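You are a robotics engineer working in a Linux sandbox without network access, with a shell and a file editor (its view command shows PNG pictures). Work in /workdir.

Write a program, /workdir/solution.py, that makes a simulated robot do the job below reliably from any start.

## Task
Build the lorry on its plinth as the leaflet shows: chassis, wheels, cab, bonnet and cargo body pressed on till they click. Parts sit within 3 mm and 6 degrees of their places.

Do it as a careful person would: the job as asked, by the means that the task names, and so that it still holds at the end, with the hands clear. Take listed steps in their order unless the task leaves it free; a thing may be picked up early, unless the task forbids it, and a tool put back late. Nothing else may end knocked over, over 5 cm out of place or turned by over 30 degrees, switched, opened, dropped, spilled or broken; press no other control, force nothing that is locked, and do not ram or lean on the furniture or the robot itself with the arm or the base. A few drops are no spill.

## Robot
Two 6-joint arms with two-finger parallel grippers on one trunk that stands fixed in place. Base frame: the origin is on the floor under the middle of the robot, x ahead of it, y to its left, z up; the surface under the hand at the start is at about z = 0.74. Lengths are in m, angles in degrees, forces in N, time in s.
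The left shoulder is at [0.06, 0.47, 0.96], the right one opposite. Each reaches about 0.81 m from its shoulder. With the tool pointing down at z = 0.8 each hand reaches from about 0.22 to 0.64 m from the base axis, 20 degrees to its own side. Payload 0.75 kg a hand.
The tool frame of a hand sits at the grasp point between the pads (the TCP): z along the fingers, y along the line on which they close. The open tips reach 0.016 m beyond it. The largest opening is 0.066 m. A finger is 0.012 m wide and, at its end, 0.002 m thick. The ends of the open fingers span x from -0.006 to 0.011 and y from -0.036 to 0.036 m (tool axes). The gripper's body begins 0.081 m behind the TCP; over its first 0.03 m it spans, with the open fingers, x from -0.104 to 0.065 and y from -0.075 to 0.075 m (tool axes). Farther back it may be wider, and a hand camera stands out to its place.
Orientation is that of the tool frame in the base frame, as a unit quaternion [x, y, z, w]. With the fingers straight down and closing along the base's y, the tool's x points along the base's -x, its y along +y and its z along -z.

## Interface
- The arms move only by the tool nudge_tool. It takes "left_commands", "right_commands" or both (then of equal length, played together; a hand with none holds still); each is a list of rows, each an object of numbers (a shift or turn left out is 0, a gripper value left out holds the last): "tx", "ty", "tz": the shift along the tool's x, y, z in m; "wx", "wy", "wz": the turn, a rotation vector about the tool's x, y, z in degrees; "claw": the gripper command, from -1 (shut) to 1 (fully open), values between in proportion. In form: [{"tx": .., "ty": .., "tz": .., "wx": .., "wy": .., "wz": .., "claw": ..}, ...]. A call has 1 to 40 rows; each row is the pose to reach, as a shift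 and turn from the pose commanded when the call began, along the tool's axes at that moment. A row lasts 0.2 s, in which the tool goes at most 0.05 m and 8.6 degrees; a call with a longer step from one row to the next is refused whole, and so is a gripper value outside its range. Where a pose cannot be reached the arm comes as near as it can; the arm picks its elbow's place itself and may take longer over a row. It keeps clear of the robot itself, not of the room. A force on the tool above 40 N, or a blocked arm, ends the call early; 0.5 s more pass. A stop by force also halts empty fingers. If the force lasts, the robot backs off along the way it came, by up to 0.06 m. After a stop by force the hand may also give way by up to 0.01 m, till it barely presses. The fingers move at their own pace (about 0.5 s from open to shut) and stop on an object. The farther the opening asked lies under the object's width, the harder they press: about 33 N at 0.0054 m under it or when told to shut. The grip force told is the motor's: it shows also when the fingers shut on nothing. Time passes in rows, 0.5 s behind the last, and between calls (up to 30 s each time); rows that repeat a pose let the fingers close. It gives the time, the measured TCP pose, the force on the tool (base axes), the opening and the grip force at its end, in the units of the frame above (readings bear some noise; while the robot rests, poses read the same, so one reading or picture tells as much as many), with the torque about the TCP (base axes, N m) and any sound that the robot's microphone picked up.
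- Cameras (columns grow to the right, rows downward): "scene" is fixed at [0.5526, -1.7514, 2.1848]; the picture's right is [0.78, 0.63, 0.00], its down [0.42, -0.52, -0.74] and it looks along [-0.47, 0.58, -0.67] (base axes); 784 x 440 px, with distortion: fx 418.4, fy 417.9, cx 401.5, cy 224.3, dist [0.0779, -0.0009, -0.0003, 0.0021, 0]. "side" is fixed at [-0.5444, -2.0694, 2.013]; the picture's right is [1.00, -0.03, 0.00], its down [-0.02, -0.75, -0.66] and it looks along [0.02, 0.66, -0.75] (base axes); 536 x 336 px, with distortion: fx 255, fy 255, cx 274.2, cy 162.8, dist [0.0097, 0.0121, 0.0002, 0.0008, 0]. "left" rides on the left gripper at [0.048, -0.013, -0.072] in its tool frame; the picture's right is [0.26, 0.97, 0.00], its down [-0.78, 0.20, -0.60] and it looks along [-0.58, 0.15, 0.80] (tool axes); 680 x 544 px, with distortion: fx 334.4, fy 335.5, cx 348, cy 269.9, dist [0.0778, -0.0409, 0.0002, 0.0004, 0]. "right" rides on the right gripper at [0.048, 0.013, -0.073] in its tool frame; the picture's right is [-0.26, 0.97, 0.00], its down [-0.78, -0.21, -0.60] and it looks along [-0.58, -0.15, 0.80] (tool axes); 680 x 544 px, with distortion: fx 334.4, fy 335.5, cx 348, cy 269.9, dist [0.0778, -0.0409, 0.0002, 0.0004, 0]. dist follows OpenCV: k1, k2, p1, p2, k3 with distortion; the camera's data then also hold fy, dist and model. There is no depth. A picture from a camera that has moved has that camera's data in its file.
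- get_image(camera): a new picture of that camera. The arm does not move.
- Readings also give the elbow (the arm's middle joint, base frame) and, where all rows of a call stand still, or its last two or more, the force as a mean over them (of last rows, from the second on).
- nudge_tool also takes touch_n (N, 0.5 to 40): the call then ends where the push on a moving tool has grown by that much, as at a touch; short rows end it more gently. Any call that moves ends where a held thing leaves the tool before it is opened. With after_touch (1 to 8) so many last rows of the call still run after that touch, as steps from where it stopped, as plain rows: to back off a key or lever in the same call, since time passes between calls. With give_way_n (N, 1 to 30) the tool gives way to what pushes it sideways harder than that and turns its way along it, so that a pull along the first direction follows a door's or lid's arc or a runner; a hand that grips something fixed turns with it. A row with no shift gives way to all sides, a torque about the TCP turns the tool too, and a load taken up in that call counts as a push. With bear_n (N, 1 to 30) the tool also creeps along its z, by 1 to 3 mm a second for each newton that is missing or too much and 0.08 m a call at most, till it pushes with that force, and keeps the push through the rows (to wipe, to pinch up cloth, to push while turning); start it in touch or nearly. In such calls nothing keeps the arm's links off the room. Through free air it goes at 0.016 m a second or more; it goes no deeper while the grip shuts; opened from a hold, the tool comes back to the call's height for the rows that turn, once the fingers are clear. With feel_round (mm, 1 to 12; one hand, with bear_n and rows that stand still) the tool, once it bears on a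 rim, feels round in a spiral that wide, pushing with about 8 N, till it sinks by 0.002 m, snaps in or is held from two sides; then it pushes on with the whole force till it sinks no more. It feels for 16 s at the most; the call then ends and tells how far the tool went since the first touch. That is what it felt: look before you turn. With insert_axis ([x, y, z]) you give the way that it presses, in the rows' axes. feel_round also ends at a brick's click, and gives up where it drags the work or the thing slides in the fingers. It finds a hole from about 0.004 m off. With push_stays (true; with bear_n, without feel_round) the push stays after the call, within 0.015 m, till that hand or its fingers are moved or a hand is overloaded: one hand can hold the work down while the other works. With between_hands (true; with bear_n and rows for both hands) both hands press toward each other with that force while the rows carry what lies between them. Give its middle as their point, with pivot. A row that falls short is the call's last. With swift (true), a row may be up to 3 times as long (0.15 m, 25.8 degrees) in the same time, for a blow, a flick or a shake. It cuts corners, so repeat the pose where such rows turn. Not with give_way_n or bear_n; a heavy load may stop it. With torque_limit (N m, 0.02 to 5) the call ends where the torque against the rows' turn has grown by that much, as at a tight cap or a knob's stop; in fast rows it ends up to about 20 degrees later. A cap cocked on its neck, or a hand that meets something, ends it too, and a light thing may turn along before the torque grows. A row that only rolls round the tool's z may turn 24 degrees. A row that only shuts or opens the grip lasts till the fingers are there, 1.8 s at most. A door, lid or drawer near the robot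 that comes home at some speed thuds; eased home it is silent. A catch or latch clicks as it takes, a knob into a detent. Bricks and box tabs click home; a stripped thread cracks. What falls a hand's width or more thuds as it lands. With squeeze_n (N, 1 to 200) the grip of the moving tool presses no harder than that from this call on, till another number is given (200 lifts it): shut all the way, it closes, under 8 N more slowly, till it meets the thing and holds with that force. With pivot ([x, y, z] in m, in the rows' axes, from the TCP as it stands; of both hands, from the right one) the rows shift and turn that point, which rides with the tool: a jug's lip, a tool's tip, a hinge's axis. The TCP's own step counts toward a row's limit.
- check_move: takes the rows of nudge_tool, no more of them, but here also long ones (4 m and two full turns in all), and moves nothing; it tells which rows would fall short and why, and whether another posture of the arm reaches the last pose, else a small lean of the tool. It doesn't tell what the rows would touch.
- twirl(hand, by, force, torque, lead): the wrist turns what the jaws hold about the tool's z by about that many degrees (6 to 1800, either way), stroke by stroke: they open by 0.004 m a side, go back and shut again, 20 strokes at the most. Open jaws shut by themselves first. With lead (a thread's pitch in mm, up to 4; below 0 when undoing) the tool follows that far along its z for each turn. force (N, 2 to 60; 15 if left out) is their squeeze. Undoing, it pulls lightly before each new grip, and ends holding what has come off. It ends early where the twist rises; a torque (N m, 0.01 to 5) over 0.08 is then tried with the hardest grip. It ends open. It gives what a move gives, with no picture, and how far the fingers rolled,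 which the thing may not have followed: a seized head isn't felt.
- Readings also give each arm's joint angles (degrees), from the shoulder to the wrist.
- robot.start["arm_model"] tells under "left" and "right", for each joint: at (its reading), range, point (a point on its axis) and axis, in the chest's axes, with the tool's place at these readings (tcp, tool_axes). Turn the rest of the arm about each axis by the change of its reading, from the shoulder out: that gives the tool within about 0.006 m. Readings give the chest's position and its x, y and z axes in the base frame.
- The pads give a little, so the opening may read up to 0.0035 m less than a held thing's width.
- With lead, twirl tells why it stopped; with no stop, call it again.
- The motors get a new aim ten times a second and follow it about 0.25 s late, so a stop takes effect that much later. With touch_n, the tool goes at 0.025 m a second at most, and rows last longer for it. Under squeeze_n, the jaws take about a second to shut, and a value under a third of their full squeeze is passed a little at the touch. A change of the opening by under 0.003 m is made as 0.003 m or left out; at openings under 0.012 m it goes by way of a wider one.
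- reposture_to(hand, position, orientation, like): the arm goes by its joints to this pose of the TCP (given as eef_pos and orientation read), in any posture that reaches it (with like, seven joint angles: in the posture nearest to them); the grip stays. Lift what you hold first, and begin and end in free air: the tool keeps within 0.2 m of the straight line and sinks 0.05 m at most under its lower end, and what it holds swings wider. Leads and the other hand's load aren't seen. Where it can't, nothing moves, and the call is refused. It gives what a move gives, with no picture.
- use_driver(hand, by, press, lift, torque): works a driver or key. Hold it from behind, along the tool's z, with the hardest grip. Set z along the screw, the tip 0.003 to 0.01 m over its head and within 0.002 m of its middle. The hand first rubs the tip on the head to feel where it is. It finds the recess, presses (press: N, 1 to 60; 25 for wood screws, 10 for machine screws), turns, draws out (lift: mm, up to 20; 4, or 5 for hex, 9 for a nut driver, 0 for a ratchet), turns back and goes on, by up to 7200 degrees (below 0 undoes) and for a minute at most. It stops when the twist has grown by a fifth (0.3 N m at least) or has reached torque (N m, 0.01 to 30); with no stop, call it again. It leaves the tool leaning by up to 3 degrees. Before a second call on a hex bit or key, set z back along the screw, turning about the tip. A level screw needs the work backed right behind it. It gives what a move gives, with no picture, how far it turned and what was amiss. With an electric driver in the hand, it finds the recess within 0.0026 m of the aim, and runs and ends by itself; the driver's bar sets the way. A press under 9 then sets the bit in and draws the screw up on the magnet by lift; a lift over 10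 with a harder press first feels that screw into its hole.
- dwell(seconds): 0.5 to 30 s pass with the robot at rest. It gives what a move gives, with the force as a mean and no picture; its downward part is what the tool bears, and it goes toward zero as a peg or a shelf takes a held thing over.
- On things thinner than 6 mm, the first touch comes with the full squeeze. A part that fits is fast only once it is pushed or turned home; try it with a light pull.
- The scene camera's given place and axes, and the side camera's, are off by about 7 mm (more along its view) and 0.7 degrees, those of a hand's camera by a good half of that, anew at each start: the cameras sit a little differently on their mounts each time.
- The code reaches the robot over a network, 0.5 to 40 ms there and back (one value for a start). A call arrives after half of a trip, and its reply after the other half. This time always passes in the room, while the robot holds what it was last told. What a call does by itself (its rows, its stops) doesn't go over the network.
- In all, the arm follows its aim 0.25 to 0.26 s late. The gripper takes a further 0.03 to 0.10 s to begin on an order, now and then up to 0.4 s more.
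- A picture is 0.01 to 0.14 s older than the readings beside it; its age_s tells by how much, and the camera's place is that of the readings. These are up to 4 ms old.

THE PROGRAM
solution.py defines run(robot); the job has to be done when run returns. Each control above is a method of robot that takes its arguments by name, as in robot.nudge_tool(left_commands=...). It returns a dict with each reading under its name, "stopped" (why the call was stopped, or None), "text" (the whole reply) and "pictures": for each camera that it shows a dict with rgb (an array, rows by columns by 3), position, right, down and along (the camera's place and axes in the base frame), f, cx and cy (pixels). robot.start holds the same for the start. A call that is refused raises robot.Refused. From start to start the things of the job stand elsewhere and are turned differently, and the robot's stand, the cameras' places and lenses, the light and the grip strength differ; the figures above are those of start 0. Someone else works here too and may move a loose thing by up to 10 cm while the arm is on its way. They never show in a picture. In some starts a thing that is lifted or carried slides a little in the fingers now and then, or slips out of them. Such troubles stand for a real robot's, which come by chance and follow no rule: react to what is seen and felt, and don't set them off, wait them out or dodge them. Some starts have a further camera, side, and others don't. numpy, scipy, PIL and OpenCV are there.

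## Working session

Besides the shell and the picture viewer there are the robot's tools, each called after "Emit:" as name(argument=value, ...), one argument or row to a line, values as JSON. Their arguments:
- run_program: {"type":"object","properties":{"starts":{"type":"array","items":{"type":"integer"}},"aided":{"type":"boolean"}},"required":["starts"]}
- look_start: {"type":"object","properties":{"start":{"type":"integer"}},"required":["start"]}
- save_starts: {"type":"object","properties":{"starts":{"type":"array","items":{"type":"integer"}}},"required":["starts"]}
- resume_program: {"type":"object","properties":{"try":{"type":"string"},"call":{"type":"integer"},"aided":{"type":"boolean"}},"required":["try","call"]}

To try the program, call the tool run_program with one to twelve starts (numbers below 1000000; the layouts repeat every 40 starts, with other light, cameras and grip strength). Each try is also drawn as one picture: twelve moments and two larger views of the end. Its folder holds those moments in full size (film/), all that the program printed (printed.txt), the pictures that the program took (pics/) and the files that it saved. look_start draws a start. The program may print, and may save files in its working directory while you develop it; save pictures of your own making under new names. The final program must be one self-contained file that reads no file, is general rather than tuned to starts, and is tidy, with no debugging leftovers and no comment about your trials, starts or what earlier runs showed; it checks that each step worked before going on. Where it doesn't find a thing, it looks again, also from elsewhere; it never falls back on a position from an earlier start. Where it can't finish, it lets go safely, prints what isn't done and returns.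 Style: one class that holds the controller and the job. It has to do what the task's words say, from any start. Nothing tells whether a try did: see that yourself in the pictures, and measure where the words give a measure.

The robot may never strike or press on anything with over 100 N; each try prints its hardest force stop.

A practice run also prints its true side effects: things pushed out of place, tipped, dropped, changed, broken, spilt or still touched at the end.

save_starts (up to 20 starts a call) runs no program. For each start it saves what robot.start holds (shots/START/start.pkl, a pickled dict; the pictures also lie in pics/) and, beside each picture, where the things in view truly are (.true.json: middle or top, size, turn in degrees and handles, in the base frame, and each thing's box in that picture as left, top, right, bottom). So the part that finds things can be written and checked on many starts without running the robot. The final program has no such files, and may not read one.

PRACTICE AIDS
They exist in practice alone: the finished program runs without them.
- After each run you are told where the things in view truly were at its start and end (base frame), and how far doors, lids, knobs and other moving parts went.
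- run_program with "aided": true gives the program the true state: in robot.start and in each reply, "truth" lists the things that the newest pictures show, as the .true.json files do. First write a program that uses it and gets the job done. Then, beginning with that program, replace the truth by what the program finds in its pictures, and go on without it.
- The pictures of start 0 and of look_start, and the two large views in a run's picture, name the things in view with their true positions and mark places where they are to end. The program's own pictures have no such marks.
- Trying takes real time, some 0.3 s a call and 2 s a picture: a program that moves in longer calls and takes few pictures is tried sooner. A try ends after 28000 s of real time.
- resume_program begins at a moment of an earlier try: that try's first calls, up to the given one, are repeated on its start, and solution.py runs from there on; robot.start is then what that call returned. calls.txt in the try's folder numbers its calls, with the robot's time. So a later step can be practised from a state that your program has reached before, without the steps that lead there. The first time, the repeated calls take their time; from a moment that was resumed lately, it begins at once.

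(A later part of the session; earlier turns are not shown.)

```bash
cd /workdir; sed -n 330,760p src/i_job.py
```

```text
        self.shake(body, *SLIP * share / 4)
        self.shake(self.plinth, *SLIDE * share / 10)
        self.fade(arm, 10 * share)
        self.observe(eyes, WIDE_FIT, [body, self.plinth])

    def check_grip(self, arm, poses):
        """Makes sure that the hand can take these poses."""
        q = self.joints(arm, np.array(poses))
        if joint_room(q).min() < -3 or self.room(arm, q, arm.width, self.obstacles([arm.held])).min() < -0.0025:
            self.fail('the ' + arm.held.kind + ' sits badly in the fingers')

    def let_go(self, eyes, parent):
        body = eyes[0].held
        self.attach(body, parent)
        self.release(eyes[0], body)
        self.doubt(body, 1.5, 2)
        self.observe(eyes, FINE_FIT, [body])

    def set_down(self, arm, stop):
        body = arm.held

        def target(level):
            return pose(Z * level) @ stop @ inverse(body.T)

        self.travel(arm, self.joints(arm, target(0.025)))
        self.inspect([arm])
        self.check_grip(arm, [target(0)])
        self.settle(arm, target(0.004), 0.0015)
        self.creep(arm, target(0), apply(body.T, centre(body.form)), -Z, 0)
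        self.let_go([arm], None)
        body.sure = body.score > 0.4

    def set_aside(self, arm):
        """Puts the held part on the table, as nearly on one of its sides as the present grasp allows.

        A wheel that stood upright rather goes back to its cradle, where it cannot roll away."""
        body, form = arm.held, arm.held.form
        turns = self.pokes @ body.T[:3, :3]
        ups = np.array([R[2] @ twin[:3, :3] for R, _ in form.rests for twin in form.grasps.twins])
        heights = -(turns[:, 2] @ (np.vstack(form.corners) - centre(form)).T).min(1)
        stops = [pose(spot + np.outer(heights, Z), turns) @ pose(-centre(form)) for spot in self.free_spots(body)]
        stops = np.concatenate([body.home[None]] + stops)
        costs = self.awkwardness(arm, stops @ inverse(body.T), Z * LIFT)
        costs[0] += -30 if body.kind == 'wheel' and abs(body.home[2, 2]) < 0.3 else 30
        costs -= 60 * (stops[:, 2, :3] @ ups.T).max(1) + stops[:, 2, 2]
        order = np.argsort(costs)[:min(np.isfinite(costs).sum(), 400)]
        stops = stops[order] if len(order) else self.fail('no place to put the ' + body.kind)
        tools, opening = stops @ inverse(body.T), opening_for(arm.grip, 0.002)
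        gaps = [self.room(arm, self.joints(arm, tools @ pose(-Z * back)), opening, self.obstacles([body]))
                for back in (0, 0.02, HOVER)]
        self.set_down(arm, stops[np.minimum(np.min(gaps, 0), 0.001).argmax()])
        body.sure = False

    # ------------------------------------------------------------ the job

    def aim(self, index, arm, twin, level):
        """The tool's pose with the held part so far above its place, and in the middle of any passage there."""
        _, pegs, *shift = np.array(PASSAGES.get(index, (0,) * 4)) / 1000
        offset = np.r_[np.multiply(shift, level > pegs + 0.0041), level]
        return self.place(index) @ pose(offset) @ twin @ inverse(arm.held.T)

    def height(self, index):
        return apply(inverse(self.place(index)), self.where(self.parts[index])[:3, 3])[2]

    def hover(self, index, arm, twin):
        """Brings the held part over its place, wherever the plinth now is; returns the arms that watch it."""
        for _ in range(2):
            tool = self.aim(index, arm, twin, STEPS[index][3] / 1000 + 0.015)
            hovers = self.joints(arm, pose(np.outer([0, 0.01, 0.025, 0.045, 0.06], Z)) @ tool)
            gaps = self.room(arm, hovers, arm.width, self.obstacles([arm.held]), 0.006, arm.held)
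            self.travel(arm, hovers[np.argmax(gaps - (joint_room(hovers) < -2))])
            self.inspect([arm])
            eyes = self.watch(arm, self.carrier(index), self.aim(index, arm, twin, 0))
            self.inspect(eyes, 0.5)
            if self.plinth.score > 0.35:
                return eyes
            self.find_slab(self.plinth)
        self.fail('the plinth is not where it was')

    def line_up(self, index, eyes, twin, level):
        """Brings the held part to just above a level over its place."""
        arm, within = eyes[0], 0.001 if level == STEPS[index][3] / 1000 else 0.002
        self.check_grip(arm, [self.aim(index, arm, twin, level * share) for share in (0, 0.5, 1)])
        free = self.settle(arm, self.aim(index, arm, twin, level + 0.004), within)
        self.observe(eyes, FINE_FIT, [arm.held] if arm.held.score > 0.3 else [])
        self.note('before', gap(self.place(index) @ twin, self.where(arm.held)))  # dev
        if not free or arm.held.score < 0.17:
            self.fail('the ' + arm.held.kind + ' has caught on something')
        self.settle(arm, self.aim(index, arm, twin, level + 0.004), within + 0.0005)

    def lower(self, index, eyes, twin):
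        """Takes the held part down any passage and then onto its pegs or into its slot, or till it clicks."""
        arm, body, snaps = eyes[0], self.parts[index], self.snaps
        depth, slack = STEPS[index][3] / 1000, 0.002 * (index in CLICKS)
        end, pegs, *shift = np.array(PASSAGES.get(index, (0, STEPS[index][3]))) / 1000
        stages = [(depth, end, (0.004,) * 3), (pegs, slack, (0.0025, 0.0035, max(pegs - slack - 0.003, 0.0035)))]
        for top, level, tolerances in stages[not end:]:
            for go, tolerance in enumerate(tolerances):
                if go or top == depth or any(shift):
                    self.line_up(index, eyes, twin, top)
                up = self.place(index)[:3, 2]
                self.creep(arm, self.aim(index, arm, twin, level), body.T[:3, 3], -up, top - level)
                self.inspect(eyes, 0.5)
                self.note('crept', gap(self.place(index) @ twin, self.where(body)))  # dev
                body.clicked = index in CLICKS and self.snaps > snaps
                if body.clicked:
                    return
                if self.height(index) < level + tolerance:
                    break
                back = pose(up * (top + 0.006 - self.height(index)))
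                self.follow(arm, self.line(arm, back @ self.tool(arm)), 0.2, learn=False)
                self.inspect(eyes)
            else:
                self.fail('the ' + body.kind + ' does not go down')
        if slack and self.misfit(index)[2] > 4:
            self.follow(arm, self.line(arm, self.aim(index, arm, twin, self.height(index))), 0.2, learn=False)

    def press_points(self, index):
        """Where a fingertip can press a part home now, each with a cost that changes from one press to the next."""
        points = apply(self.where(self.parts[index]), np.array(CLICKS[index]) / 1000)
        points = points[clearance(self.items(), pose(points), np.zeros((1, 3)), 0.0, 0.01) < 0.003]
        return list(zip(points, np.roll(2 * np.arange(len(points)), self.parts[index].presses)))

    def press_home(self, index, eyes=()):
        """Presses a part on till it clicks: in the grip of the first of some hands, or else with a fingertip."""
        body, up, helper = self.parts[index], self.place(index)[:3, 2], None
        if eyes:
            arm, point = eyes[0], body.T[:3, 3]
        else:
            points, body.presses = self.press_points(index), body.presses + 1
            self.make_way(None)
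            arm, point = self.poise([arm for arm in self.arms if arm.side * up[1] > -0.5], points, up), TIP
        if index in ROAD_WHEELS:
            helper, eyes = self.poise([self.other(arm)], self.bracing(index), Z), eyes[:1]
            self.push(helper, unit(0.25 * up - Z), TIP, BRACE_FORCES)
        snaps = self.snaps
        self.push(arm, -up, point, CLICK_FORCES[:-1 if helper else -2] if eyes else CLICK_FORCES)
        body.clicked |= self.snaps > snaps
        if eyes:
            self.relax(arm, -up * 4)
            self.inspect(eyes)
            self.let_go(eyes, self.carrier(index))
        else:
            self.withdraw(arm, up)
            self.shake(body, 1, 1)
            self.shake(self.plinth, *SLIDE / 5)
            self.observe([arm], WIDE_FIT, [self.plinth])
        body.clicked |= self.snaps > snaps
        if helper:
            self.withdraw(helper, Z)
            self.park(helper)

    def press_again(self):
        """Presses clicked parts on again while one was heard to spring off, those nearest the fingers then first.

        A cab that is too full for a fingertip waits till it can be pressed by its roof."""
        def distance(index):
            points = apply(inverse(self.plinth.T) @ self.where(self.parts[index]), self.parts[index].form.points)
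            return cKDTree(points).query(self.sprung)[0].min()

        def all_home():
            return self.snaps - self.pops >= len(clicked)

        clicked = [index for index in CLICKS if self.parts[index].clicked]
        suspects = [] if all_home() else sorted(clicked, key=distance)
        suspects = [index for index in suspects if self.parts[index].kind != 'wheel' or distance(index) < 0.035]
        if suspects[:1] == [CAB] and not self.parts[ROOF].fitted:
            self.make_way(None)
            if not self.best_poke(self.arms, self.press_points(CAB), Z):
                return
        for index in suspects * 2:
            if not all_home():  # dev
                self.note(f'again {index}')  # dev
            self.persist(lambda: self.press_home(index), all_home, 1)
        self.undone += [] if all_home() else ['pressing home a part that sprang off']
        self.pops = self.snaps - len(clicked)

    def insert(self, index, grasp):
        arm, body = grasp.arm, self.parts[index]
        eyes = self.hover(index, arm, grasp.end)
        self.lower(index, eyes, grasp.end)
        central = np.linalg.norm(apply(inverse(body.T), PINCH_POINT)[:2]) < 0.012
        if central and index in CLICKS and not body.clicked and (
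                index not in ROAD_WHEELS or self.best_poke([self.other(arm)], self.bracing(index), Z)):
            self.press_home(index, eyes)
        else:
            self.let_go(eyes, self.carrier(index))

    def seated(self, index, slack=0.0):
        aside, height, angle = self.misfit(index)
        return self.parts[index].score > 0.25 and aside < 0.0022 and abs(height) < 0.002 + slack and angle < 4.5

    def confirm(self, index):
        """Checks a part that was let go at its place, from more sides if it looks wrong, and gets its click."""
        body, slack = self.parts[index], 0.004 * (index in CLICKS)
        for attempt in range(3):
            self.press_again()
            if not body.clicked and not self.seated(index, slack):
                if self.plinth.score < GOOD_FIT:
                    self.find_slab(self.plinth)
                self.doubt(body, 3, 5)
                self.look_round(self.middle(body), 0.2)
            if attempt == 2 or not slack or body.clicked or not self.seated(index, slack):
                break
            body.refused = body.presses > 1
            self.press_home(index)
        self.note(f'result {np.round(np.array(self.misfit(index)) * [1e3, 1e3, 1], 1)} score {body.score:.2f} click {body.clicked}')  # dev
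        if not body.clicked and not self.seated(index, -slack / 4):
            body.found = body.sure = body.score > 0.35
            body.refused = body.found
            self.fail('the ' + body.kind + ' is not seated')
        body.T, body.fitted = inverse(self.where(body.parent)) @ self.place(index), True
        self.doubt(body, 0.4, (0.6, 0.6, 1))

    def station(self, index):
        """Where to tow the plinth before a step, so that it is in reach but well on the table; None if it may stay."""
        def stretch(T):
            return np.linalg.norm(apply(T, X * 0.085)[:2] - [0.06, 0.47])

        here, home, (limit, overhang) = self.plinth.T, self.plinth.home, TOWS.get(index, (0, 0))
        if index not in TOWS or stretch(here) < limit and here[0, 3] > NEAREST_STATION - 0.01:
            return None
        x = max(self.table[1][0, 3] - overhang, NEAREST_STATION)
        stations = [pose((x, home[1, 3] + aside, TABLE), turn(Z, yaw))
                    for aside in np.arange(-3, 9) * 0.005 for yaw in (-4, 0, 4)
                    if np.hypot(max(x - home[0, 3], 0), abs(aside) - SIDEWAYS * max(home[0, 3] - x, 0)) < 0.028]
        stations.sort(key=lambda T: max(stretch(T), limit - 0.015) + abs(T[1, 3] - home[1, 3]) / 10 + abs(T[1, 0]) / 20)
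        ways = [(len(parts), k) for k, T in enumerate(stations) if (parts := self.blockers(self.plinth, T)) is not None]
        station = stations[min(ways)[1]] if ways else here
        return station if np.linalg.norm(apply(station, X * 0.085) - apply(here, X * 0.085)) > 0.008 else None

    def draw_mat(self, parts):
        """Draws the right mat nearer if one of these parts lies on it out of reach; tells whether it did."""
        mat = self.mats[1]

        def reach(body, shift):
            grasps = body.form.grasps
            tools = pose(shift) @ body.T @ grasps.twins @ grasps.tools[:, None]
            return min((self.awkwardness(arm, tools, Z * LIFT).min(1) + grasps.costs).min() for arm in self.arms)

        parts = [body for body in self.riders(mat)[1:] if body in parts]
        for shift in np.outer([0, 0.04, 0.06, 0.08], -X):
            parts = [body for body in parts if reach(body, shift) > AWKWARD - 1]
            if not parts:
                break
        goal = pose(shift) @ mat.T
        if shift.any() and goal[0, 3] > mat.home[0, 3] - 0.1 and self.blockers(mat, goal) is not None:
            self.shove(mat, goal)
            return True
        return False

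    def dislodge(self, body):
        """Pushes a part that no hand can grasp to where it lies more freely."""
        T, middle, options = self.where(body), self.middle(body), []
        points, others = apply(T, body.form.points[body.form.lottery < 0.25]), self.obstacles([body])
        middle[2] = min(middle[2], points[:, 2].min() + 0.008)
        for way in about(Z, np.arange(0, 360, 30)) @ X:
            point = middle + way * (cast([(body.form, T)], middle - way * 0.2, way[None]).t[0] - 0.2)
            gaps = clearance(others, pose(np.outer(np.arange(7), way) / 100 + Z * 0.004), points, 0.0, 0.002)
            for count in (3, 6):
                shift = pose(way * count / 100)
                goal = apply(shift, middle)
                clear = gaps[:count + 1].min() > gaps[0] - 0.002 and goal[0] > self.table[1][0, 3] - 0.17
                if clear and np.isfinite(point).all():
                    ratings = self.both_ratings(body, shift @ T, Z * LIFT, PICK_PLAY)
                    remoteness = 10 + 20 * np.hypot(goal[0] - 0.35, abs(goal[1]) - 0.3)
                    options.append((min(remoteness, *[rating.costs.min() for rating in ratings]), point, way, shift))
        for _, point, way, shift in sorted(options, key=lambda option: option[0]):
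            for arm in self.arms[::1 if point[1] > 0 else -1]:
                cost, tool = self.fingertip_pose(arm, point, -way, [body], shift)
                if np.isfinite(cost):
                    self.make_way(arm)
                    self.touch(arm, tool, -way)
                    body.T, body.found, body.sure = shift @ body.T, False, False
                    self.follow(arm, self.line(arm, shift @ self.tool(arm)), 0.2, learn=False)
                    return self.withdraw(arm, -way)
        self.fail('no way to grasp the ' + body.kind)

    def fit(self, index):
        """One go at a step: it ends with the part fitted, or lying better for the next go."""
        body = self.parts[index]
        if not self.plinth.sure or self.plinth.score < 0.2:
            self.find_slab(self.plinth)
        for mat in self.mats:
            if mat.seen > 200 and mat.score < 0.2:
                self.find_slab(mat, self.riders(mat))
        for part in self.loose():
            if part.score < 0.12:
                part.found = part.sure = False
                self.locate(part)
        if not body.sure:
            self.locate(body)
        if self.seated(index, 0.004 * (index in CLICKS)) and not body.refused:
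            self.attach(body, self.carrier(index))
            return self.confirm(index)
        goal = self.place(index)
        out = goal[:3, 2] * (STEPS[index][3] / 1000 + 0.015)
        aside, height, _ = self.misfit(index)
        lift = out if aside < 0.008 and abs(height) < np.linalg.norm(out) else Z * LIFT
        starts = self.both_ratings(body, self.where(body), lift, PICK_PLAY)
        ends = self.both_ratings(body, goal, out, DROP_PLAY)
        grasp = self.plan(body, starts, ends)
        self.note(f'plan {grasp.arm.name} {grasp.cost:.1f} regrasp {grasp.stop is not None} hands {bool(grasp.onward) + bool(grasp.onward and grasp.onward.onward)}', gap(np.eye(4), grasp.tool))  # dev
        if not np.isfinite(grasp.cost):
            body.sure = False
            if all(np.isinf(rating.costs).all() for rating in ends):
                self.fail('the place of the ' + body.kind + ' is out of reach')
            return self.draw_mat([body]) or self.dislodge(body)
        self.take(body, grasp, lift)
        while grasp.onward:
            grasp = grasp.onward
            self.hand_over(body, grasp)
        if grasp.stop is not None:
            return self.set_down(grasp.arm, grasp.stop @ grasp.end)
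        self.insert(index, grasp)
        self.confirm(index)

    def disengage(self, arm):
        """Frees a hand whose part is on its pegs or axle: lets go if that is down, or else draws it straight off."""
        index = self.parts.index(arm.held)
        aside, height, angle = self.misfit(index)
        if aside < 0.003 and abs(height) < 0.003 and angle < 5:
            self.let_go([arm], self.carrier(index))
        elif aside < 0.008 and -0.003 < height < 0.016:
            out = pose(self.place(index)[:3, 2] * (0.019 - height))
            self.follow(arm, self.line(arm, out @ self.tool(arm)), 0.2, learn=False)

    def recover(self):
        """After a setback: frees the hands, puts down what they hold and takes them out of the way."""
        self.read(self.robot.dwell(seconds=1.0))
        for arm in self.arms:
            if arm.held and arm.width < SHUT:
                arm.held.found = arm.held.sure = False
                self.attach(arm.held, None)
            arm.grip = min(arm.grip, arm.width + 0.001)
            if np.abs(arm.q - PARK).max() > 4:
                with suppress(RuntimeError):
                    self.relax(arm)
                    if arm.held:
                        self.disengage(arm)
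                    self.back_off(arm)
        for arm in sorted(self.arms, key=lambda arm: bool(arm.held)):
            if arm.held:
                self.make_way(arm)
                self.set_aside(arm)
            self.park(arm)

    def attempt(self, action):
        """Tells whether an action went without a setback."""
        try:
            action()
        except (RuntimeError, ValueError, self.robot.Refused) as setback:
            self.setback(setback)  # dev
            print('Setback:', setback)
            return False
        return True

    def persist(self, action, done, goes):
        """Repeats an action, recovering from its setbacks, until it is done or the goes are used up."""
        for _ in range(goes):
            if done() or not (self.attempt(action) or any(self.attempt(self.recover) for _ in range(3))):
                break
        return done()

    def assemble(self):
        """Goes through the leaflet's steps for as long as they work."""
        self.persist(lambda: self.draw_mat(self.parts), lambda: self.mats[1].slid, 2)
        for index, body in enumerate(self.parts):
            if self.skips(index):  # dev
                continue  # dev
            self.tag = f'{index} {body.kind}'  # dev
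            self.persist(lambda: self.tow(self.station(index)), lambda: self.station(index) is None, 2)
            if not self.persist(lambda: self.fit(index), lambda: body.fitted, 8):
                break
        self.tag = 'end'  # dev

    def tidy_up(self):
        """Slides the plinth and the right mat back toward where they were."""
        def way_home(slab):
            return gap(slab.T, slab.home)[:2] * slab.slid

        def far_enough(slab):
            return way_home(slab)[0] < 0.012 or np.linalg.norm(way_home(slab)) < 0.03

        plinth, mat = self.plinth, self.mats[1]
        self.persist(self.push_back, lambda: far_enough(plinth), 3)
        self.persist(self.push_aside, lambda: abs(way_home(plinth)[1]) < 0.038, 2)
        self.persist(lambda: self.shove(mat, mat.home), lambda: far_enough(mat), 3)
        astray = [slab for slab in (plinth, mat) if np.linalg.norm(way_home(slab)) > 0.048]
        self.undone += ['putting back the ' + slab.kind for slab in astray]

    def build(self):
        """The whole job; prints what is left undone."""
        if not self.persist(self.survey, lambda: self.plinth and self.plinth.home is not None, 2):
            return print('Not done: the plinth and the parts were not found.')
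        self.assemble()
        self.undone += [f'step {index + 1} ({body.kind})' for index, body in enumerate(self.parts) if not body.fitted]
        self.tidy_up()
        self.press_again()
        self.persist(self.recover, lambda: False, 1)
        print('Not done: ' + ', '.join(self.undone) if self.undone else 'The lorry is built.')
```

```bash
cd /workdir; cat src/b_parts.py; cat src/f_find.py
```

```text
# ---------------------------------------------------------------- the kit (millimetres; x to the lorry's rear, z up)

# Log brightness and two log colour ratios of each paint, and how much light and shade spread them.
PALETTE = dict(
    mat=(4.5, -0.33, -0.02, 0.45, 0.07, 0.08), wood=(5.1, 0.10, -0.31, 0.35, 0.06, 0.08),
    slate=(4.8, -0.04, 0.03, 0.4, 0.06, 0.07), brass=(4.2, 0.21, -1.05, 0.6, 0.12, 0.35),
    steel=(5.1, -0.02, -0.05, 0.6, 0.08, 0.1), black=(4.25, -0.045, 0.0, 0.45, 0.07, 0.08),
    hole=(3.5, -0.08, -0.06, 0.45, 0.15, 0.25), tan=(4.95, 0.16, -0.51, 0.45, 0.07, 0.1),
    floor=(4.35, 0.21, -0.56, 0.45, 0.07, 0.12), glass=(4.8, -0.2, 0.13, 0.45, 0.07, 0.12),
    red=(4.6, 0.83, -0.5, 0.45, 0.2, 0.16), grey=(5.0, -0.07, 0.02, 0.4, 0.06, 0.07),
    iron=(4.55, -0.08, 0.01, 0.45, 0.07, 0.08), leather=(4.3, 0.37, -0.46, 0.45, 0.1, 0.12),
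    olive=(4.35, -0.085, -0.42, 0.45, 0.06, 0.12), blue=(4.35, -0.41, 0.57, 0.62, 0.15, 0.18),
    cream=(5.35, 0.02, -0.14, 0.35, 0.06, 0.08), amber=(4.85, 0.42, -0.73, 0.45, 0.2, 0.28),
    stand=(4.45, 0.16, -0.52, 0.5, 0.08, 0.13), tyre=(3.95, -0.02, -0.01, 0.45, 0.07, 0.08),
    grille=(4.0, -0.05, -0.18, 0.55, 0.14, 0.2), finger=(3.8, 0.0, -0.02, 0.5, 0.07, 0.09))
PAINTS = list(PALETTE)
TONES, SPREADS = np.array(list(PALETTE.values()), np.float32).reshape(-1, 2, 3).transpose(1, 0, 2)


def span(half, middle=0.0):
    return middle - half, middle + half


def peg(at, radius, low, high, paint):
    return [rod('z', at, radius, low, high - 1.5, paint), rod('z', at, radius, high - 1.5, high, paint, radius - 0.8)]


def hole(at, radius, level):
    return rod('z', at, radius, level - 0.02, level + 0.02, 'hole')


def bevelled(a, b, top, bottom=0.01):
    """The outline of a rectangle with its upper and lower corners cut."""
    return [(a[0] + bottom, b[0]), (a[1] - bottom, b[0]), (a[1], b[0] + bottom), (a[1], b[1] - top),
            (a[1] - top, b[1]), (a[0] + top, b[1]), (a[0], b[1] - top), (a[0], b[0] + bottom)]


def mat_solids(side):
    """A parts mat with its wheel cradles and, on the right, the slotted holders."""
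    solids = [prism('z', bevelled(span(165), span(165), 4.7, 4.7), 0, 8, 'mat')]
    for offset in (-1, 1):
        solids += [box(span(21, x), span(1.9, 128.2 * side + 11.7 * offset), (8, 25.4), 'stand') for x in CRADLES]
        solids += [box(span(2.8, x + 5.8 * offset), span(30, -18), (8, 16.7), 'stand') for x in HOLDERS if side < 0]
    return solids


def furniture_solids():
    """From the left mat's middle: the table, the leaflet and the shirt at its back, and the wall at its side."""
    leaflet = prism('y', [(215, 0), (400, 0), (400, 275), (350, 275)], -1100, 325, 'cream')
    return ([box((-205, 450), (-1100, 325), (-30, 0), 'wood')],
            [leaflet, box((192, 400), (-50, 200), (0, 85), 'cream')],
            [box((-700, 450), (325, 600), (0, 900), 'cream')])


def kit_solids():
    """The plinth and each kind of part."""
    kit = {'plinth': [box(span(155), span(72), (0, 11.7), 'slate')]}
    for x, radius in ((-34.8, 4.7), (40.4, 3.3)):
        kit['plinth'] += [rod('z', (x, 0), 10.7, 11.7, 16.3, 'brass', 8), rod('z', (x, 0), 7.9, 16.3, 48, 'brass')]
        kit['plinth'] += peg((x, 0), radius, 48, 57, 'steel')
    kit['chassis'] = [
        box((-138.4, 144), span(19.9), (14.2, 24), 'black'), box((-144, -138.4), span(43.7), (14.8, 22.8), 'black'),
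        hole((-33, 0), 5.2, 24), hole((42, 0), 3.7, 24)]
    for x in (-98.1, 87.4):
        kit['chassis'] += [prism('y', bevelled(span(7, x), span(7, 7.6), 3.5, 3.5), -30.3, 30.3, 'black'),
                           rod('y', (x, 7.6), 3.3, -44.2, 44.2, 'steel')]
    for x, y, radius in ((-130.3, 12, 2.8), (-130.3, -12, 2.8), (-106.2, 0, 3.3), (-82.1, 0, 2.3), (-47.9, 0, 3.3),
                         (-11.9, 0, 2.3), (13.1, 12, 2.8), (13.1, -12, 2.8), (62.1, 0, 3.3), (122.2, 0, 2.3)):
        kit['chassis'].append(rod('z', (x, y), radius, 24, 32, 'black', radius - 0.4))
    kit['wheel'] = [
        rod('z', (0, 0), 25.9, -6.6, 6.6, 'tyre'), rod('z', (0, 0), 15.2, 9, 9.15, 'tan'), hole((0, 0), 4, -9.1),
        *mirrored([rod('z', (0, 0), 25.9, 6.6, 9.1, 'tyre', 23)], 'z')]
    kit['radiator'] = [
        prism('x', bevelled(span(22), (0, 44.2), 6.1), -6.1, 6.1, 'tan'), rod('z', (0, 0), 2.9, 44, 46.8, 'steel'),
        box(span(6.12), span(18), (6.6, 37.3), 'grille')]
    kit['engine'] = [
        box(span(21.9), span(12.9), (0, 24.1), 'iron'), box((-20.1, 7.8), span(9), (24.1, 30.3), 'red'),
        rod('z', (15.3, 0), 6, 24.1, 35, 'black')]
    kit['cab'] = [
        box(span(29.9), span(45.9), (0, 8.8), 'tan'), box((-20.9, 26.6), span(43.1), (1, 8.9), 'floor'),
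        box((-30, -20.9), span(46), (0.1, 43.9), 'tan'), box((26.6, 30), span(46), (0.1, 72), 'tan'),
        box((-27.7, -23.3), span(42.3), (43, 43.92), 'floor'), box((26.58, 30.02), span(22), (50.1, 64.1), 'black'),
        hole((-18.8, 0), 3.4, 8.9), hole((17, 0), 2.5, 8.9), rod('z', (-11.8, -20.9), 2.4, 8.9, 18, 'black')]
    kit['cab'] += mirrored([
        box(span(29), (43.1, 46.05), (0.1, 35.9), 'tan'), box((18.3, 29.9), (38.1, 45.9), (0.1, 71.9), 'tan'),
        rod('z', (23.6, 40.1), 2.4, 71.9, 79, 'tan'), rod('z', (11.8, 14.8), 2, 8.9, 17.5, 'floor'),
        rod('z', (11.8, 26.8), 2, 8.9, 17.5, 'floor')])
    kit['bonnet'] = [prism('x', bevelled(span(23.4), (43.7, 50), 6.2), -28.3, 35.3, 'tan')] + mirrored([
        box((-28.3, 35.3), (20.4, 23.4), (0, 43.7), 'tan'), box((-28.2, 35.2), (17, 20.4), (6, 43.7), 'tan'),
        rod('x', (40, 27.7), 5.2, -21.9, -15, 'black', 3), rod('x', (40, 27.7), 5, -22.2, -21.9, 'steel')])
    for (x0, z0), (x1, z1) in (((-35, 12.2), (-23, 22.2)), ((-23, 22.2), (19.1, 22.2)), ((19.1, 22.2), (35.2, 7.1))):
        wing = [(x0, z0), (x1, z1), (x1, z1 - 2.5), (x0, z0 - 2.5)]
        kit['bonnet'] += mirrored([prism('y', wing, 23.4, 52.1, 'black')])
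    rim = rod('y', (9.65, 37), 1.9, 0, 0, 'black')[0]
    kit['steering'] = [
        rod('z', (0, 0), 7.45, 0, 3, 'black'), rod('z', (0, 0), 7.45, 3, 5, 'black', 4.9),
        rod('z', (0, 0), 4.9, 5, 33.5, 'black'), rod('z', (0, 0), 4, 33.5, 36.1, 'black'),
        *[(rim @ turn(Z, angle), rim @ turn(Z, angle + 22.5), 'black') for angle in np.arange(0, 360, 22.5)]]
    kit['seat'] = [
        box(span(12), span(12.7), (0, 9.7), 'black'),
        prism('y', bevelled(span(12), (9.7, 15.5), 2), -13, 13, 'leather'),
        prism('y', bevelled((5.1, 12), (13, 44), 1.9), -12.2, 12.2, 'leather')]
    kit['windscreen'] = [
        box(span(2), span(42), (0, 38), 'tan'), *mirrored([box(span(2.02), (1.7, 37.9), (15, 35.1), 'glass')])]
    arch = [(-46, 0), (46, 0), (46, 8.2), (42.3, 11.6), (15.1, 13.6), (-15.1, 13.6), (-42.3, 11.6), (-46, 8.2)]
    kit['roof'] = [prism('x', arch, -29, 29, 'cream')]
    kit['roof'] += [box((-28.2, -22.2), span(2.9, y), (12.6, 16), 'amber') for y in (-13, 0, 13)]
    kit['tank'] = [
        box(span(8.6), span(18.9), (0, 10), 'black'),
        prism('y', bevelled(span(9.9), (9.4, 31), 3.7, 3.7), -28, 28, 'grey'),
        *mirrored([prism('y', bevelled(span(10.1), (9.2, 31.2), 3.8, 3.8), 15.5, 18.6, 'black')])]
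    kit['cargo'] = [
        box(span(60), span(49.9), (12.3, 15.9), 'olive'), box((-60.01, -56.1), span(50.01), (12.3, 48), 'olive'),
        box(span(48), span(20), (0, 12.3), 'olive'), *peg((20, 0), 3.4, 15.9, 29.2, 'steel')]
    kit['cargo'] += mirrored([
        box(span(59.9), (46.4, 50), (12.3, 40.1), 'olive'), box((49, 51.9), (42.2, 46.4), (15.9, 40), 'olive'),
        box((56.7, 59.8), (42.2, 46.4), (15.9, 40), 'olive'), *peg((-35, 22), 3.6, 15.9, 26.1, 'olive')])
    kit['drum'] = [
        rod('z', (0, 0), 13.9, 0.05, 42.15, 'blue'), *[rod('z', (0, 0), 14.5, z, z + 0.8, 'blue') for z in (0, 41.4)]]
    kit['tailgate'] = [
        box(span(2), span(46), (0, 26), 'olive'), *mirrored([box(span(2.02), (27.9, 38.2), (17.4, 23.4), 'red')])]
    return kit


CRADLES, HOLDERS = (-118.1, -28), (98.3, 140.3)
ROUND = ('wheel', 'steering', 'drum')
REVERSIBLE = ('radiator', 'windscreen', 'tank', 'tailgate')
# The steps that end with a click, each with the places, on its part or on what that carries, to press it home.
CLICKS = {0: ((3, 0, 24), (30, 0, 24), (13.1, 0, 55), (29.1, 0, 72)), 8: ((3, 0, 50),),
          7: ((0, 0, 8.9), (9, 0, 8.9), (-9, 12, 8.9), (0.5, 0, 85.6)),
          15: ((0, 0, 15.9), (-18, 0, 15.9), (3, 0, 34.2)), **dict.fromkeys((1, 2, 3, 4, 18), ((0, 0, 9.1),))}
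# The steps whose parts first go down a narrow passage: its lower end, the pegs' depth and the shift to its middle.
PASSAGES = {8: (10, 6, 0, 0), 9: (15, 9, 5, 0), 10: (13.5, 9, 1.1, 5), 11: (13.5, 9, -1.5, -4), 14: (14, 8, 5, 0)}

# The leaflet's steps: part, its place on the plinth, its turn about x there, and the depth to which it engages.
STEPS = [('chassis', (-1.7, 0, 33.8), 0, 9),
         ('wheel', (-99.8, 41.1, 41.4), -90, 12.2), ('wheel', (85.7, 41.1, 41.4), -90, 12.2),
         ('wheel', (-99.8, -41.1, 41.4), 90, 12.2), ('wheel', (85.7, -41.1, 41.4), 90, 12.2),
         ('radiator', (-132, 0, 57.8), 0, 8), ('engine', (-95.9, 0, 57.8), 0, 8), ('cab', (-30.7, 0, 57.8), 0, 8),
         ('bonnet', (-96.8, 0, 51.8), 0, 50), ('steering', (-42.5, -20.9, 66.7), 0, 36),
         ('seat', (-18.9, -20.8, 66.7), 0, 63), ('seat', (-18.9, 20.8, 66.7), 0, 63),
         ('windscreen', (-56.2, 0, 91.8), 0, 12.5), ('roof', (-30.2, 0, 129.8), 0, 7),
         ('tank', (11.4, 0, 57.8), 0, 14), ('cargo', (85.4, 0, 57.8), 0, 8),
         ('drum', (50.4, 22, 73.7), 0, 10), ('drum', (50.4, -22, 73.7), 0, 10), ('wheel', (105.4, 0, 82.8), 0, 13),
         ('tailgate', (139.7, 0, 73.7), 0, 24)]
# For each step, the step whose part carries it; -1 is the plinth.
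CARRIERS = [-1] + [0] * 8 + [7] * 5 + [0] * 2 + [15] * 4
ROAD_WHEELS, CAB, ROOF = (1, 2, 3, 4), 7, 13
ON_RIGHT_MAT = (3, 4, 12, 13, 15, 16, 17, 18, 19)
FINDING_ORDER = (1, 2, 3, 4, 12, 19, 0, 7, 8, 15, 13, 18, 16, 17, 14, 6, 5, 10, 11, 9)
# The steps whose parts come in a cradle or holder: the place on the mat and the turn about x.
STANDS = {1: ((-118.1, 128.2, 34), -90), 2: ((-28, 128.2, 34), -90), 3: ((-118.1, -128.2, 34), 90),
          4: ((-28, -128.2, 34), 90), 12: ((140.3, -18, 8), 0), 19: ((98.3, -18, 8), 0)}

# Where each part can be pinched: the point between the fingertips, the closing axis, the width and a cost.
PINCHES = dict(
    chassis=[((x, 0, 18), Y, 39.8, abs(x + 4) / 20) for x in (-24, -4, 16)],
    wheel=[((0, 0, 0), Y, 51.8, 0), ((0, 0, 2), Y, 51.8, 0.5), ((0, 17, 0), Z, 18.2, 3)],
    radiator=[((0, 0, 30), X, 12.2, 0), ((0, 0, 28), Y, 44, 0.3), ((0, 0, 12), X, 12.2, 1), ((0, 0, 12), Y, 44, 1.3)],
    engine=[((0, 0, 15), Y, 25.8, 0), ((0, 0, 15), X, 43.8, 0.3)],
    cab=[((0, 0, 35), X, 60, 0), ((-25.5, 0, 34), X, 9.1, 0.6), ((28.3, 0, 62), X, 3.4, 1.5)]
    + [((0, y, 34), X, 60, 2) for y in (-32, 32)] + [((x, y, 29), Y, 3, 1.5) for x in (-2, 8) for y in (-44.5, 44.5)]
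    + [((x, y, 18), Z, 35.9, 2.5) for x in (-11, -3) for y in (-45, 45)],
    bonnet=[((4, 0, 35), Y, 46.8, 0)] + [((x, 0, 46.8), Z, 6.3, 3) for x in (-21, 28)],
    steering=[((0, 0, 35.5), Y, 23.2, 0), ((0, 0, 20), Y, 9.8, 1), ((0, 0, 12), Y, 9.8, 1.5)],
    seat=[((7.5, 0, 38), Y, 24.4, 0), ((5.2, 0, 36), Y, 24.4, 0.6), ((2.4, 0, 34), Y, 24.4, 0.4),
          ((0, 0, 9), Y, 26, 0.5), ((8.5, 0, 33), X, 6.9, 0.5), ((0, 0, 7), X, 24, 0.5)],
    windscreen=[((0, y, 29), X, 4, abs(y) / 40) for y in (-24, 0, 24)]
    + [((x, y, 19), Z, 38, 1) for x in (-2.3, 2.3) for y in (-16, 16)],
    roof=[((0, y, 6.5), X, 58, abs(y) / 30) for y in (-20, 0, 20)],
    tank=[((x, 0, 21), Y, 56, abs(x) / 10) for x in (-7, -3, 0, 3, 7)] + [((0, 0, 21), X, 19.8, 0)],
    cargo=[((-58, y, 37), X, 3.9, 0.2 + abs(y) / 40) for y in (-20, 0, 20)] + [((0, 0, 5), Y, 40, 2)]
    + [((x, y, 29), Y, 3.6, abs(x) / 40) for x in (-25, 0, 25) for y in (-48.2, 48.2)],
    drum=[((0, 0, 30), Y, 28, 0), ((0, 0, 21), Y, 28, 0.3), ((0, 0, 11), Y, 28, 1), ((0, 6, 21.3), Z, 42.6, 2)],
    tailgate=[((0, y, 19), X, 4, abs(y) / 40) for y in (-20, 0, 20)]
    + [((x, y, 13), Z, 26, 1) for x in (-2.3, 2.3) for y in (-18, 18)])

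    # ------------------------------------------------------------ finding things

    def match_slab(self, view, body, paint, around, radius):
        """The place near a point where a flat rectangular body covers the most of its colour in a view."""
        cell, half = 0.005, np.linalg.norm(body.form.high[:2]) + 0.005
        count, inner = 2 * int((half + radius) / cell) + 1, 2 * int(half / cell) + 1
        ground = (pixel_grid((0, 0), (count, count), 1) - count // 2) * cell + around[:2]
        points = apply(inverse(self.camera(view)), np.c_[ground, np.full(len(ground), TABLE + 0.01)])
        uv = pixels(view, points)
        seen = sample(view.tones, uv.reshape(count, count, 2)).reshape(-1, 3)
        hit = cast(self.scene(view)[0][:4], np.zeros(3), unit(points))
        chroma = np.linalg.norm((seen - view.cast - TONES[PAINTS.index(paint)])[:, 1:], axis=1)
        votes = np.clip((0.16 - chroma) * 20, -1, 1) * (usable(view, uv) & (hit.item < 0) & (points[:, 2] > 0.05))
        best = None
        for yaw in np.arange(-12, 13, 1.5):
            local = np.abs((pixel_grid((0, 0), (inner, inner), 1) - inner // 2) * cell @ turn(Z, yaw)[:2, :2])
            beyond = (local - body.form.high[:2]).max(1)
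            template = np.where(beyond < 0, 0.3 + (beyond > -0.025), -1.0 * (beyond < 0.02))
            scores = cv2.matchTemplate(np.float32(votes).reshape(count, -1), np.float32(template).reshape(inner, -1),
                                       cv2.TM_CCORR)
            _, score, _, at = cv2.minMaxLoc(scores)
            if best is None or score > best[0]:
                best = score, pose(np.r_[around[:2] + (np.array(at) - len(scores) // 2) * cell, TABLE], turn(Z, yaw))
        return best[1]

    def refit(self, views, schedule):
        """Calibrates the views' arms afresh on the mats and the plinth."""
        cameras = [self.camera(view) for view in views]
        for view, camera in zip(views, cameras):
            k = slice(view.arm.slot, view.arm.slot + 24)
            view.arm.calibration[:], self.covariance[k], self.covariance[:, k] = 0, 0, 0
            self.covariance[k, k] = np.diag(CALIBRATION ** 2)
            view.error = gap(self.tool(view.arm, view.q), camera @ inverse(view.arm.mount))
        for body in self.bodies:
            self.doubt(body, (40, 40, 0.1), (0.02, 0.02, 5))
        self.adjust(views, schedule)

    def find_mat(self, arm):
        """Looks at an arm's mat from several sides, which also shows how far the arm's readings are off."""
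        mat, views, mirror = self.add_body(arm.name + ' mat'), [], np.array([1, arm.side, 1])
        target = np.array([0.44, 0.06 + 0.28 * arm.side, TABLE])
        for offset, along, distance, turned in MAT_VIEWS:
            if not self.face(arm, target + offset * mirror, sights_along(along * mirror, distance), turned):
                self.fail('no place to look from')
            view, = self.look([arm])
            place = self.match_slab(view, mat, 'mat', target, 0.16 if not views else 0.07 if len(views) < 3 else 0.02)
            if not views:
                mat.T, mat.found = place, True
            tool = self.tool(arm, view.q)
            view.error = gap(tool, mat.T @ inverse(place) @ tool) * (len(views) < 3)
            views.append(view)
            if len(views) <= 3:
                self.refit(views, WIDEST_FIT)
            target = mat.T[:3, 3]
            for _, T in self.furniture if arm is self.left else ():
                T[:2, 3] = target[:2]
        self.refit(views, WIDE_FIT)
        self.mats.append(mat)
        self.park(arm)
        return views

    def survey(self):
        """Finds the mats, the plinth and the parts."""
        self.bodies, self.mats, self.covariance = [], [], self.covariance[:48, :48]
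        self.make_way(None)
        views = self.find_mat(self.left)
        self.mats[0].found = False
        views += self.find_mat(self.right)
        self.mats[0].found = True
        self.plinth = self.add_body('plinth')
        between = (self.mats[0].T + self.mats[1].T)[:3, 3] / 2
        self.plinth.T = self.match_slab(views[len(MAT_VIEWS) - 1], self.plinth, 'slate', between, 0.05)
        self.plinth.found = True
        self.refit(views, WIDEST_FIT)
        self.find_parts(views)
        for body in self.bodies:
            body.home = body.T
            body.sure |= body.kind not in PINCHES

    def ground(self, places):
        """The height of the table, mat or plinth at each of many places."""
        height = np.full(len(places), TABLE)
        for slab in self.mats + [self.plinth]:
            over = (np.abs((places[:, :2] - slab.T[:2, 3]) @ slab.T[:2, :2]) < slab.form.high[:2]).all(1)
            height[over] = TABLE + slab.form.highs[0, 2]
        return height

    def mask(self, view, body=None):
        """Notes where a view shows bare backdrop, or strikes one more body out of that."""
        rays = sight(view, pixel_grid((0, 0), view.size, 2))
        items, owners = self.scene(view)
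        if body:
            view.open &= cast([item for item, owner in zip(items, owners) if owner is body], np.zeros(3), rays).item < 0
            return
        furniture = [(form, inverse(self.camera(view)) @ T) for form, T in self.furniture[1:]]
        hit = cast(items + furniture, np.zeros(3), rays)
        fixed = [self.table[0]] + [body.form for body in self.mats + [self.plinth]]
        view.open = np.isin(hit.item, [k for k, ((form, _), owner) in enumerate(zip(items, owners))
                                       if any(form is other for other in fixed) or getattr(owner, 'fitted', False)])
        view.backdrop = np.maximum(plausibility(view, hit.paint, 1.7) + 0.8, -2.6)

    def guesses(self, body, looks, places, askew):
        """The likeliest ways in which a part lies at one of the places, flat or askew on top of other things."""
        form, random, count = body.form, np.random.default_rng(0), 12000 * (1 + askew)
        turns, heights = map(np.array, zip(*form.rests))
        leans = int(form.size < LARGE and not askew)

        def poses(g):
            """Middles and turns for rows of x, y, yaw, rest, leaning on a slab's edge, height and two tilts."""
            rest, arm = g[:, 3].astype(int), 0.3 * form.size * g[:, 4:5]
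            levels = np.array([self.ground(g[:, :2] + arm * way) for way in ((0, 1), (0, -1), (-1, 0), (1, 0))])
            tilts = (levels[::2] - levels[1::2]).T * 2 / form.size + g[:, 6:]
            turned = Rotation.from_rotvec(np.c_[tilts, np.zeros(len(g))]).as_matrix() @ about(Z, g[:, 2]) @ turns[rest]
            return np.c_[g[:, :2], levels.mean(0) + heights[rest] + np.abs(g[:, 5])], turned

        points = np.c_[places, self.ground(places) + 0.012 + 0.03 * askew]
        hints = [sample(cv2.blur(maps.max(0), (5, 5)), pixels(view, apply(inverse(camera), points))[:, None] / 2)
                 for view, maps, camera in looks]
        odds = np.mean(hints, 0).ravel() ** 2 + 1e-4
        spread = np.r_[form.size, form.size, 110, 0, 0, askew * np.array([0.08, 1.5, 1.5])]
        g = np.c_[places[random.choice(len(places), count, p=odds / odds.sum())], random.uniform(0, 360, count),
                  random.integers(0, len(turns), count), random.integers(0, 1 + leans, count),
                  random.normal(size=(count, 3)) * askew * [0.05, 0.2, 0.2]]
        for detail, keep, jitter in SIFTINGS[:2] * askew + SIFTINGS + [(150, 5 + 3 * leans, 0)]:
            middles, turned = poses(g)
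            merits = sum(support(*look, form, middles, turned, detail) for look in looks) * (1 + 0.12 * (g[:, 3] == 0))
            order = np.argsort(-merits)
            g = g[order[distinct(body.kind, form.size, middles[order], turned[order], keep)]]
            if jitter:
                g = np.vstack([g, np.c_[g[:, :4], leans - g[:, 4], g[:, 5:]]]
                              + [g + random.normal(size=g.shape) * spread * jitter for _ in range(30)])
        return [pose(middle, R) @ pose(-centre(form)) for middle, R in zip(*poses(g))]

    def rate(self, body, looks, T, askew):
        """Fits a part from a guessed pose, and rates the result by its colours and edges."""
        body.parent, body.T, body.found, large = None, T, True, body.form.size > LARGE
        if large and not askew:
            self.doubt(body, (6, 6, 0.1), (0.05, 0.05, 6))
        else:
            self.doubt(body, (4, 4, 2 + 2 * askew), (5, 5, 8))
        self.adjust([look[0] for look in looks], WIDE_FIT if large or askew else FINE_FIT, only=body)
        colours = sum(coverage(view, maps, body.form, inverse(camera) @ body.T) for view, maps, camera in looks) / 12
        rating = max(colours, 0) * min(body.score / 0.55, 1) + (body.score - 0.3) * body.seen
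        return Record(rating=rating * (1 + 0.02 * body.T[2, 2] - 0.05 * askew), colours=colours, score=body.score,
                      seen=body.seen, T=body.T)

    def identify(self, body, views, places=None, poses=(), askew=False):
        """Finds how a part lies, at one of the places or near some poses; returns the ratings of all distinct ways."""
        form, looks = body.form, [(view, evidence(view, body.form), self.camera(view)) for view in views]
        fits = [self.rate(body, looks, T, askew) for T in poses]
        for loosely in range(1 + askew) if places is not None else ():
            fits += [self.rate(body, looks, T, loosely) for T in self.guesses(body, looks, places, loosely)]
        if places is not None:
            best = max(fits, key=lambda fit: fit.rating).T
            middle, variants = apply(best, centre(form)), best[:3, :3] @ QUARTER_TURNS
            restful = (variants[:, 2] @ np.array([R[2] for R, _ in form.rests]).T).max(1)
            variants = variants[restful >= min(0.85, restful.max() - 0.1)]
            colours = sum(support(*look, form, np.tile(middle, (len(variants), 1)), variants) for look in looks)
            likely = [k for k in np.argsort(-colours) if colours[k] > 0.6 * colours.max() or variants[k, 2, 2] > 0.85]
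            turns = np.concatenate([[best[:3, :3]], variants[likely]])
            for k in distinct(body.kind, form.size, np.zeros((len(turns), 3)), turns, 8)[1:]:
                fits.append(self.rate(body, looks, pose(middle, turns[k]) @ pose(-centre(form)), askew))
        fits.sort(key=lambda fit: -fit.rating)
        poses = np.array([fit.T @ pose(centre(form)) for fit in fits])
        body.T, body.score, body.seen = fits[0].T, fits[0].score, fits[0].seen
        self.doubt(body, (2, 2, 1.5), (3, 3, 4))
        return [fits[k] for k in distinct(body.kind, form.size, poses[:, :3, 3], poses[:, :3, :3], 4)]

    def places(self, around, radius):
        """Points on the table near a place."""
        middle = self.table[1][0, 3]
        around = np.array([np.clip(around[0], middle - 0.195, middle + 0.195), around[1]])
        grid = pixel_grid(around - radius, around + radius, 0.004)
        return grid[np.abs(grid[:, 0] - middle) < 0.195]

    def judge(self, body, fits, margin):
        """Keeps a part as found if its best fit is good, and as sure if no other comes near."""
        body.found = fits[0].score > 0.35 and fits[0].colours > 0
        body.sure = body.found and (len(fits) == 1 or fits[1].rating < margin * fits[0].rating)

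    def find_parts(self, views):
        """Finds the parts of the leaflet's steps on and around the mats, the large ones first."""
        self.parts = [self.add_body(kind) for kind, *_ in STEPS]
        for view in views:
            self.mask(view)
        for index in FINDING_ORDER:
            body, side = self.parts[index], int(index in ON_RIGHT_MAT)
            mat, own = self.mats[side], [view for view in views if view.arm is self.arms[side]]
            if index in STANDS:
                place, angle = STANDS[index]
                fits = self.identify(body, own, poses=[mat.T @ pose(np.array(place) / 1000, turn(X, angle))])
            else:
                fits = self.identify(body, own, self.places(mat.T[:3, 3], 0.26))
            self.judge(body, fits, 0.88)
            body.sure &= body.kind != 'drum' or body.T[2, 2] > 0.9
            for view in views:
                self.mask(view, body)

    def free_arm(self, spot):
        """The nearer empty hand, opened, with the other one out of its way."""
        arm = self.left if spot[1] > 0 else self.right
        arm = self.other(arm) if arm.held else arm
        self.park(self.other(arm))
        self.open_freely(arm, FULL_OPENING)
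        return arm

    def look_round(self, spot, distance):
        """Views of a spot from three sides."""
        arm, views = self.free_arm(spot), []
        for along, turned in SPOT_VIEWS:
            if self.face(arm, spot, sights_along(np.array(along) * [1, arm.side, 1], distance), turned):
                views += self.observe([arm], WIDE_FIT)
                self.mask(views[-1])
        return views or self.fail('no place to look from')

    def check_ends(self, body, views):
        """Turns a drum's pose end for end unless its dark hole shows in the bottom rather than in the top."""
        arm, votes, circle = self.free_arm(self.middle(body)), 0, about(Z, np.arange(0, 360, 30)) @ X
        sights = [way for sign in (1, -1) for way in sights_along(sign * 0.9 * body.T[:3, 2] - Z, 0.15)]
        if abs(body.T[2, 2]) < 0.8 and self.face(arm, self.middle(body), sights):
            views = views + self.observe([arm])
        for view in views:
            T = inverse(self.camera(view)) @ body.T
            for level, sign in ((0, 1), (body.form.high[2], -1)):
                points = apply(T, np.vstack([circle * 0.002, circle * 0.007]) + Z * level)
                facing, uv = sign * unit(points[0]) @ T[:3, 2], pixels(view, points)
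                free = cast(self.scene(view)[0], np.zeros(3), unit(points)).t > np.linalg.norm(points, axis=1) - 0.002
                if facing > 0.25 and free.all() and usable(view, uv).all():
                    middle, rim = np.median(sample(view.tones, uv)[:, 0].reshape(2, -1), 1)
                    votes += sign * facing * (rim - middle - 0.12)
        self.note(f'ends {votes:.2f}')  # dev
        if votes < 0:
            body.T = body.T @ pose(Z * body.form.high[2], turn(X, 180))

    def locate(self, body):
        """Looks for a part where it was last, then all over the table, and makes sure of it from close by."""
        self.attach(body, None)
        last = np.r_[self.middle(body)[:2], TABLE + 0.02]
        for spot, radius in [(last, 0.14)] + [(slab.T[:3, 3], 0.28) for slab in self.mats + [self.plinth]]:
            nearby = 0.02
            if not body.found:
                views = self.look_round(spot, 0.2 + 0.7 * radius)
                fits = self.identify(body, views, self.places(spot, radius), [body.T], True)
                self.judge(body, fits, 0)
                hint = max(fits, key=lambda fit: fit.colours)
                if not body.found and hint.colours > 1000 * body.form.size:
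                    body.T, body.found, nearby = hint.T, True, 0.04
            if body.found:
                spot, body.hidden = self.middle(body), True
                try:
                    views = self.look_round(spot, 0.13 + 0.6 * body.form.size)
                finally:
                    body.hidden = False
                self.judge(body, self.identify(body, views, self.places(spot, nearby), [body.T], True), np.inf)
            if body.sure:
                return self.check_ends(body, views) if body.kind == 'drum' else None
        self.fail('the ' + body.kind + ' is nowhere to be seen')
```

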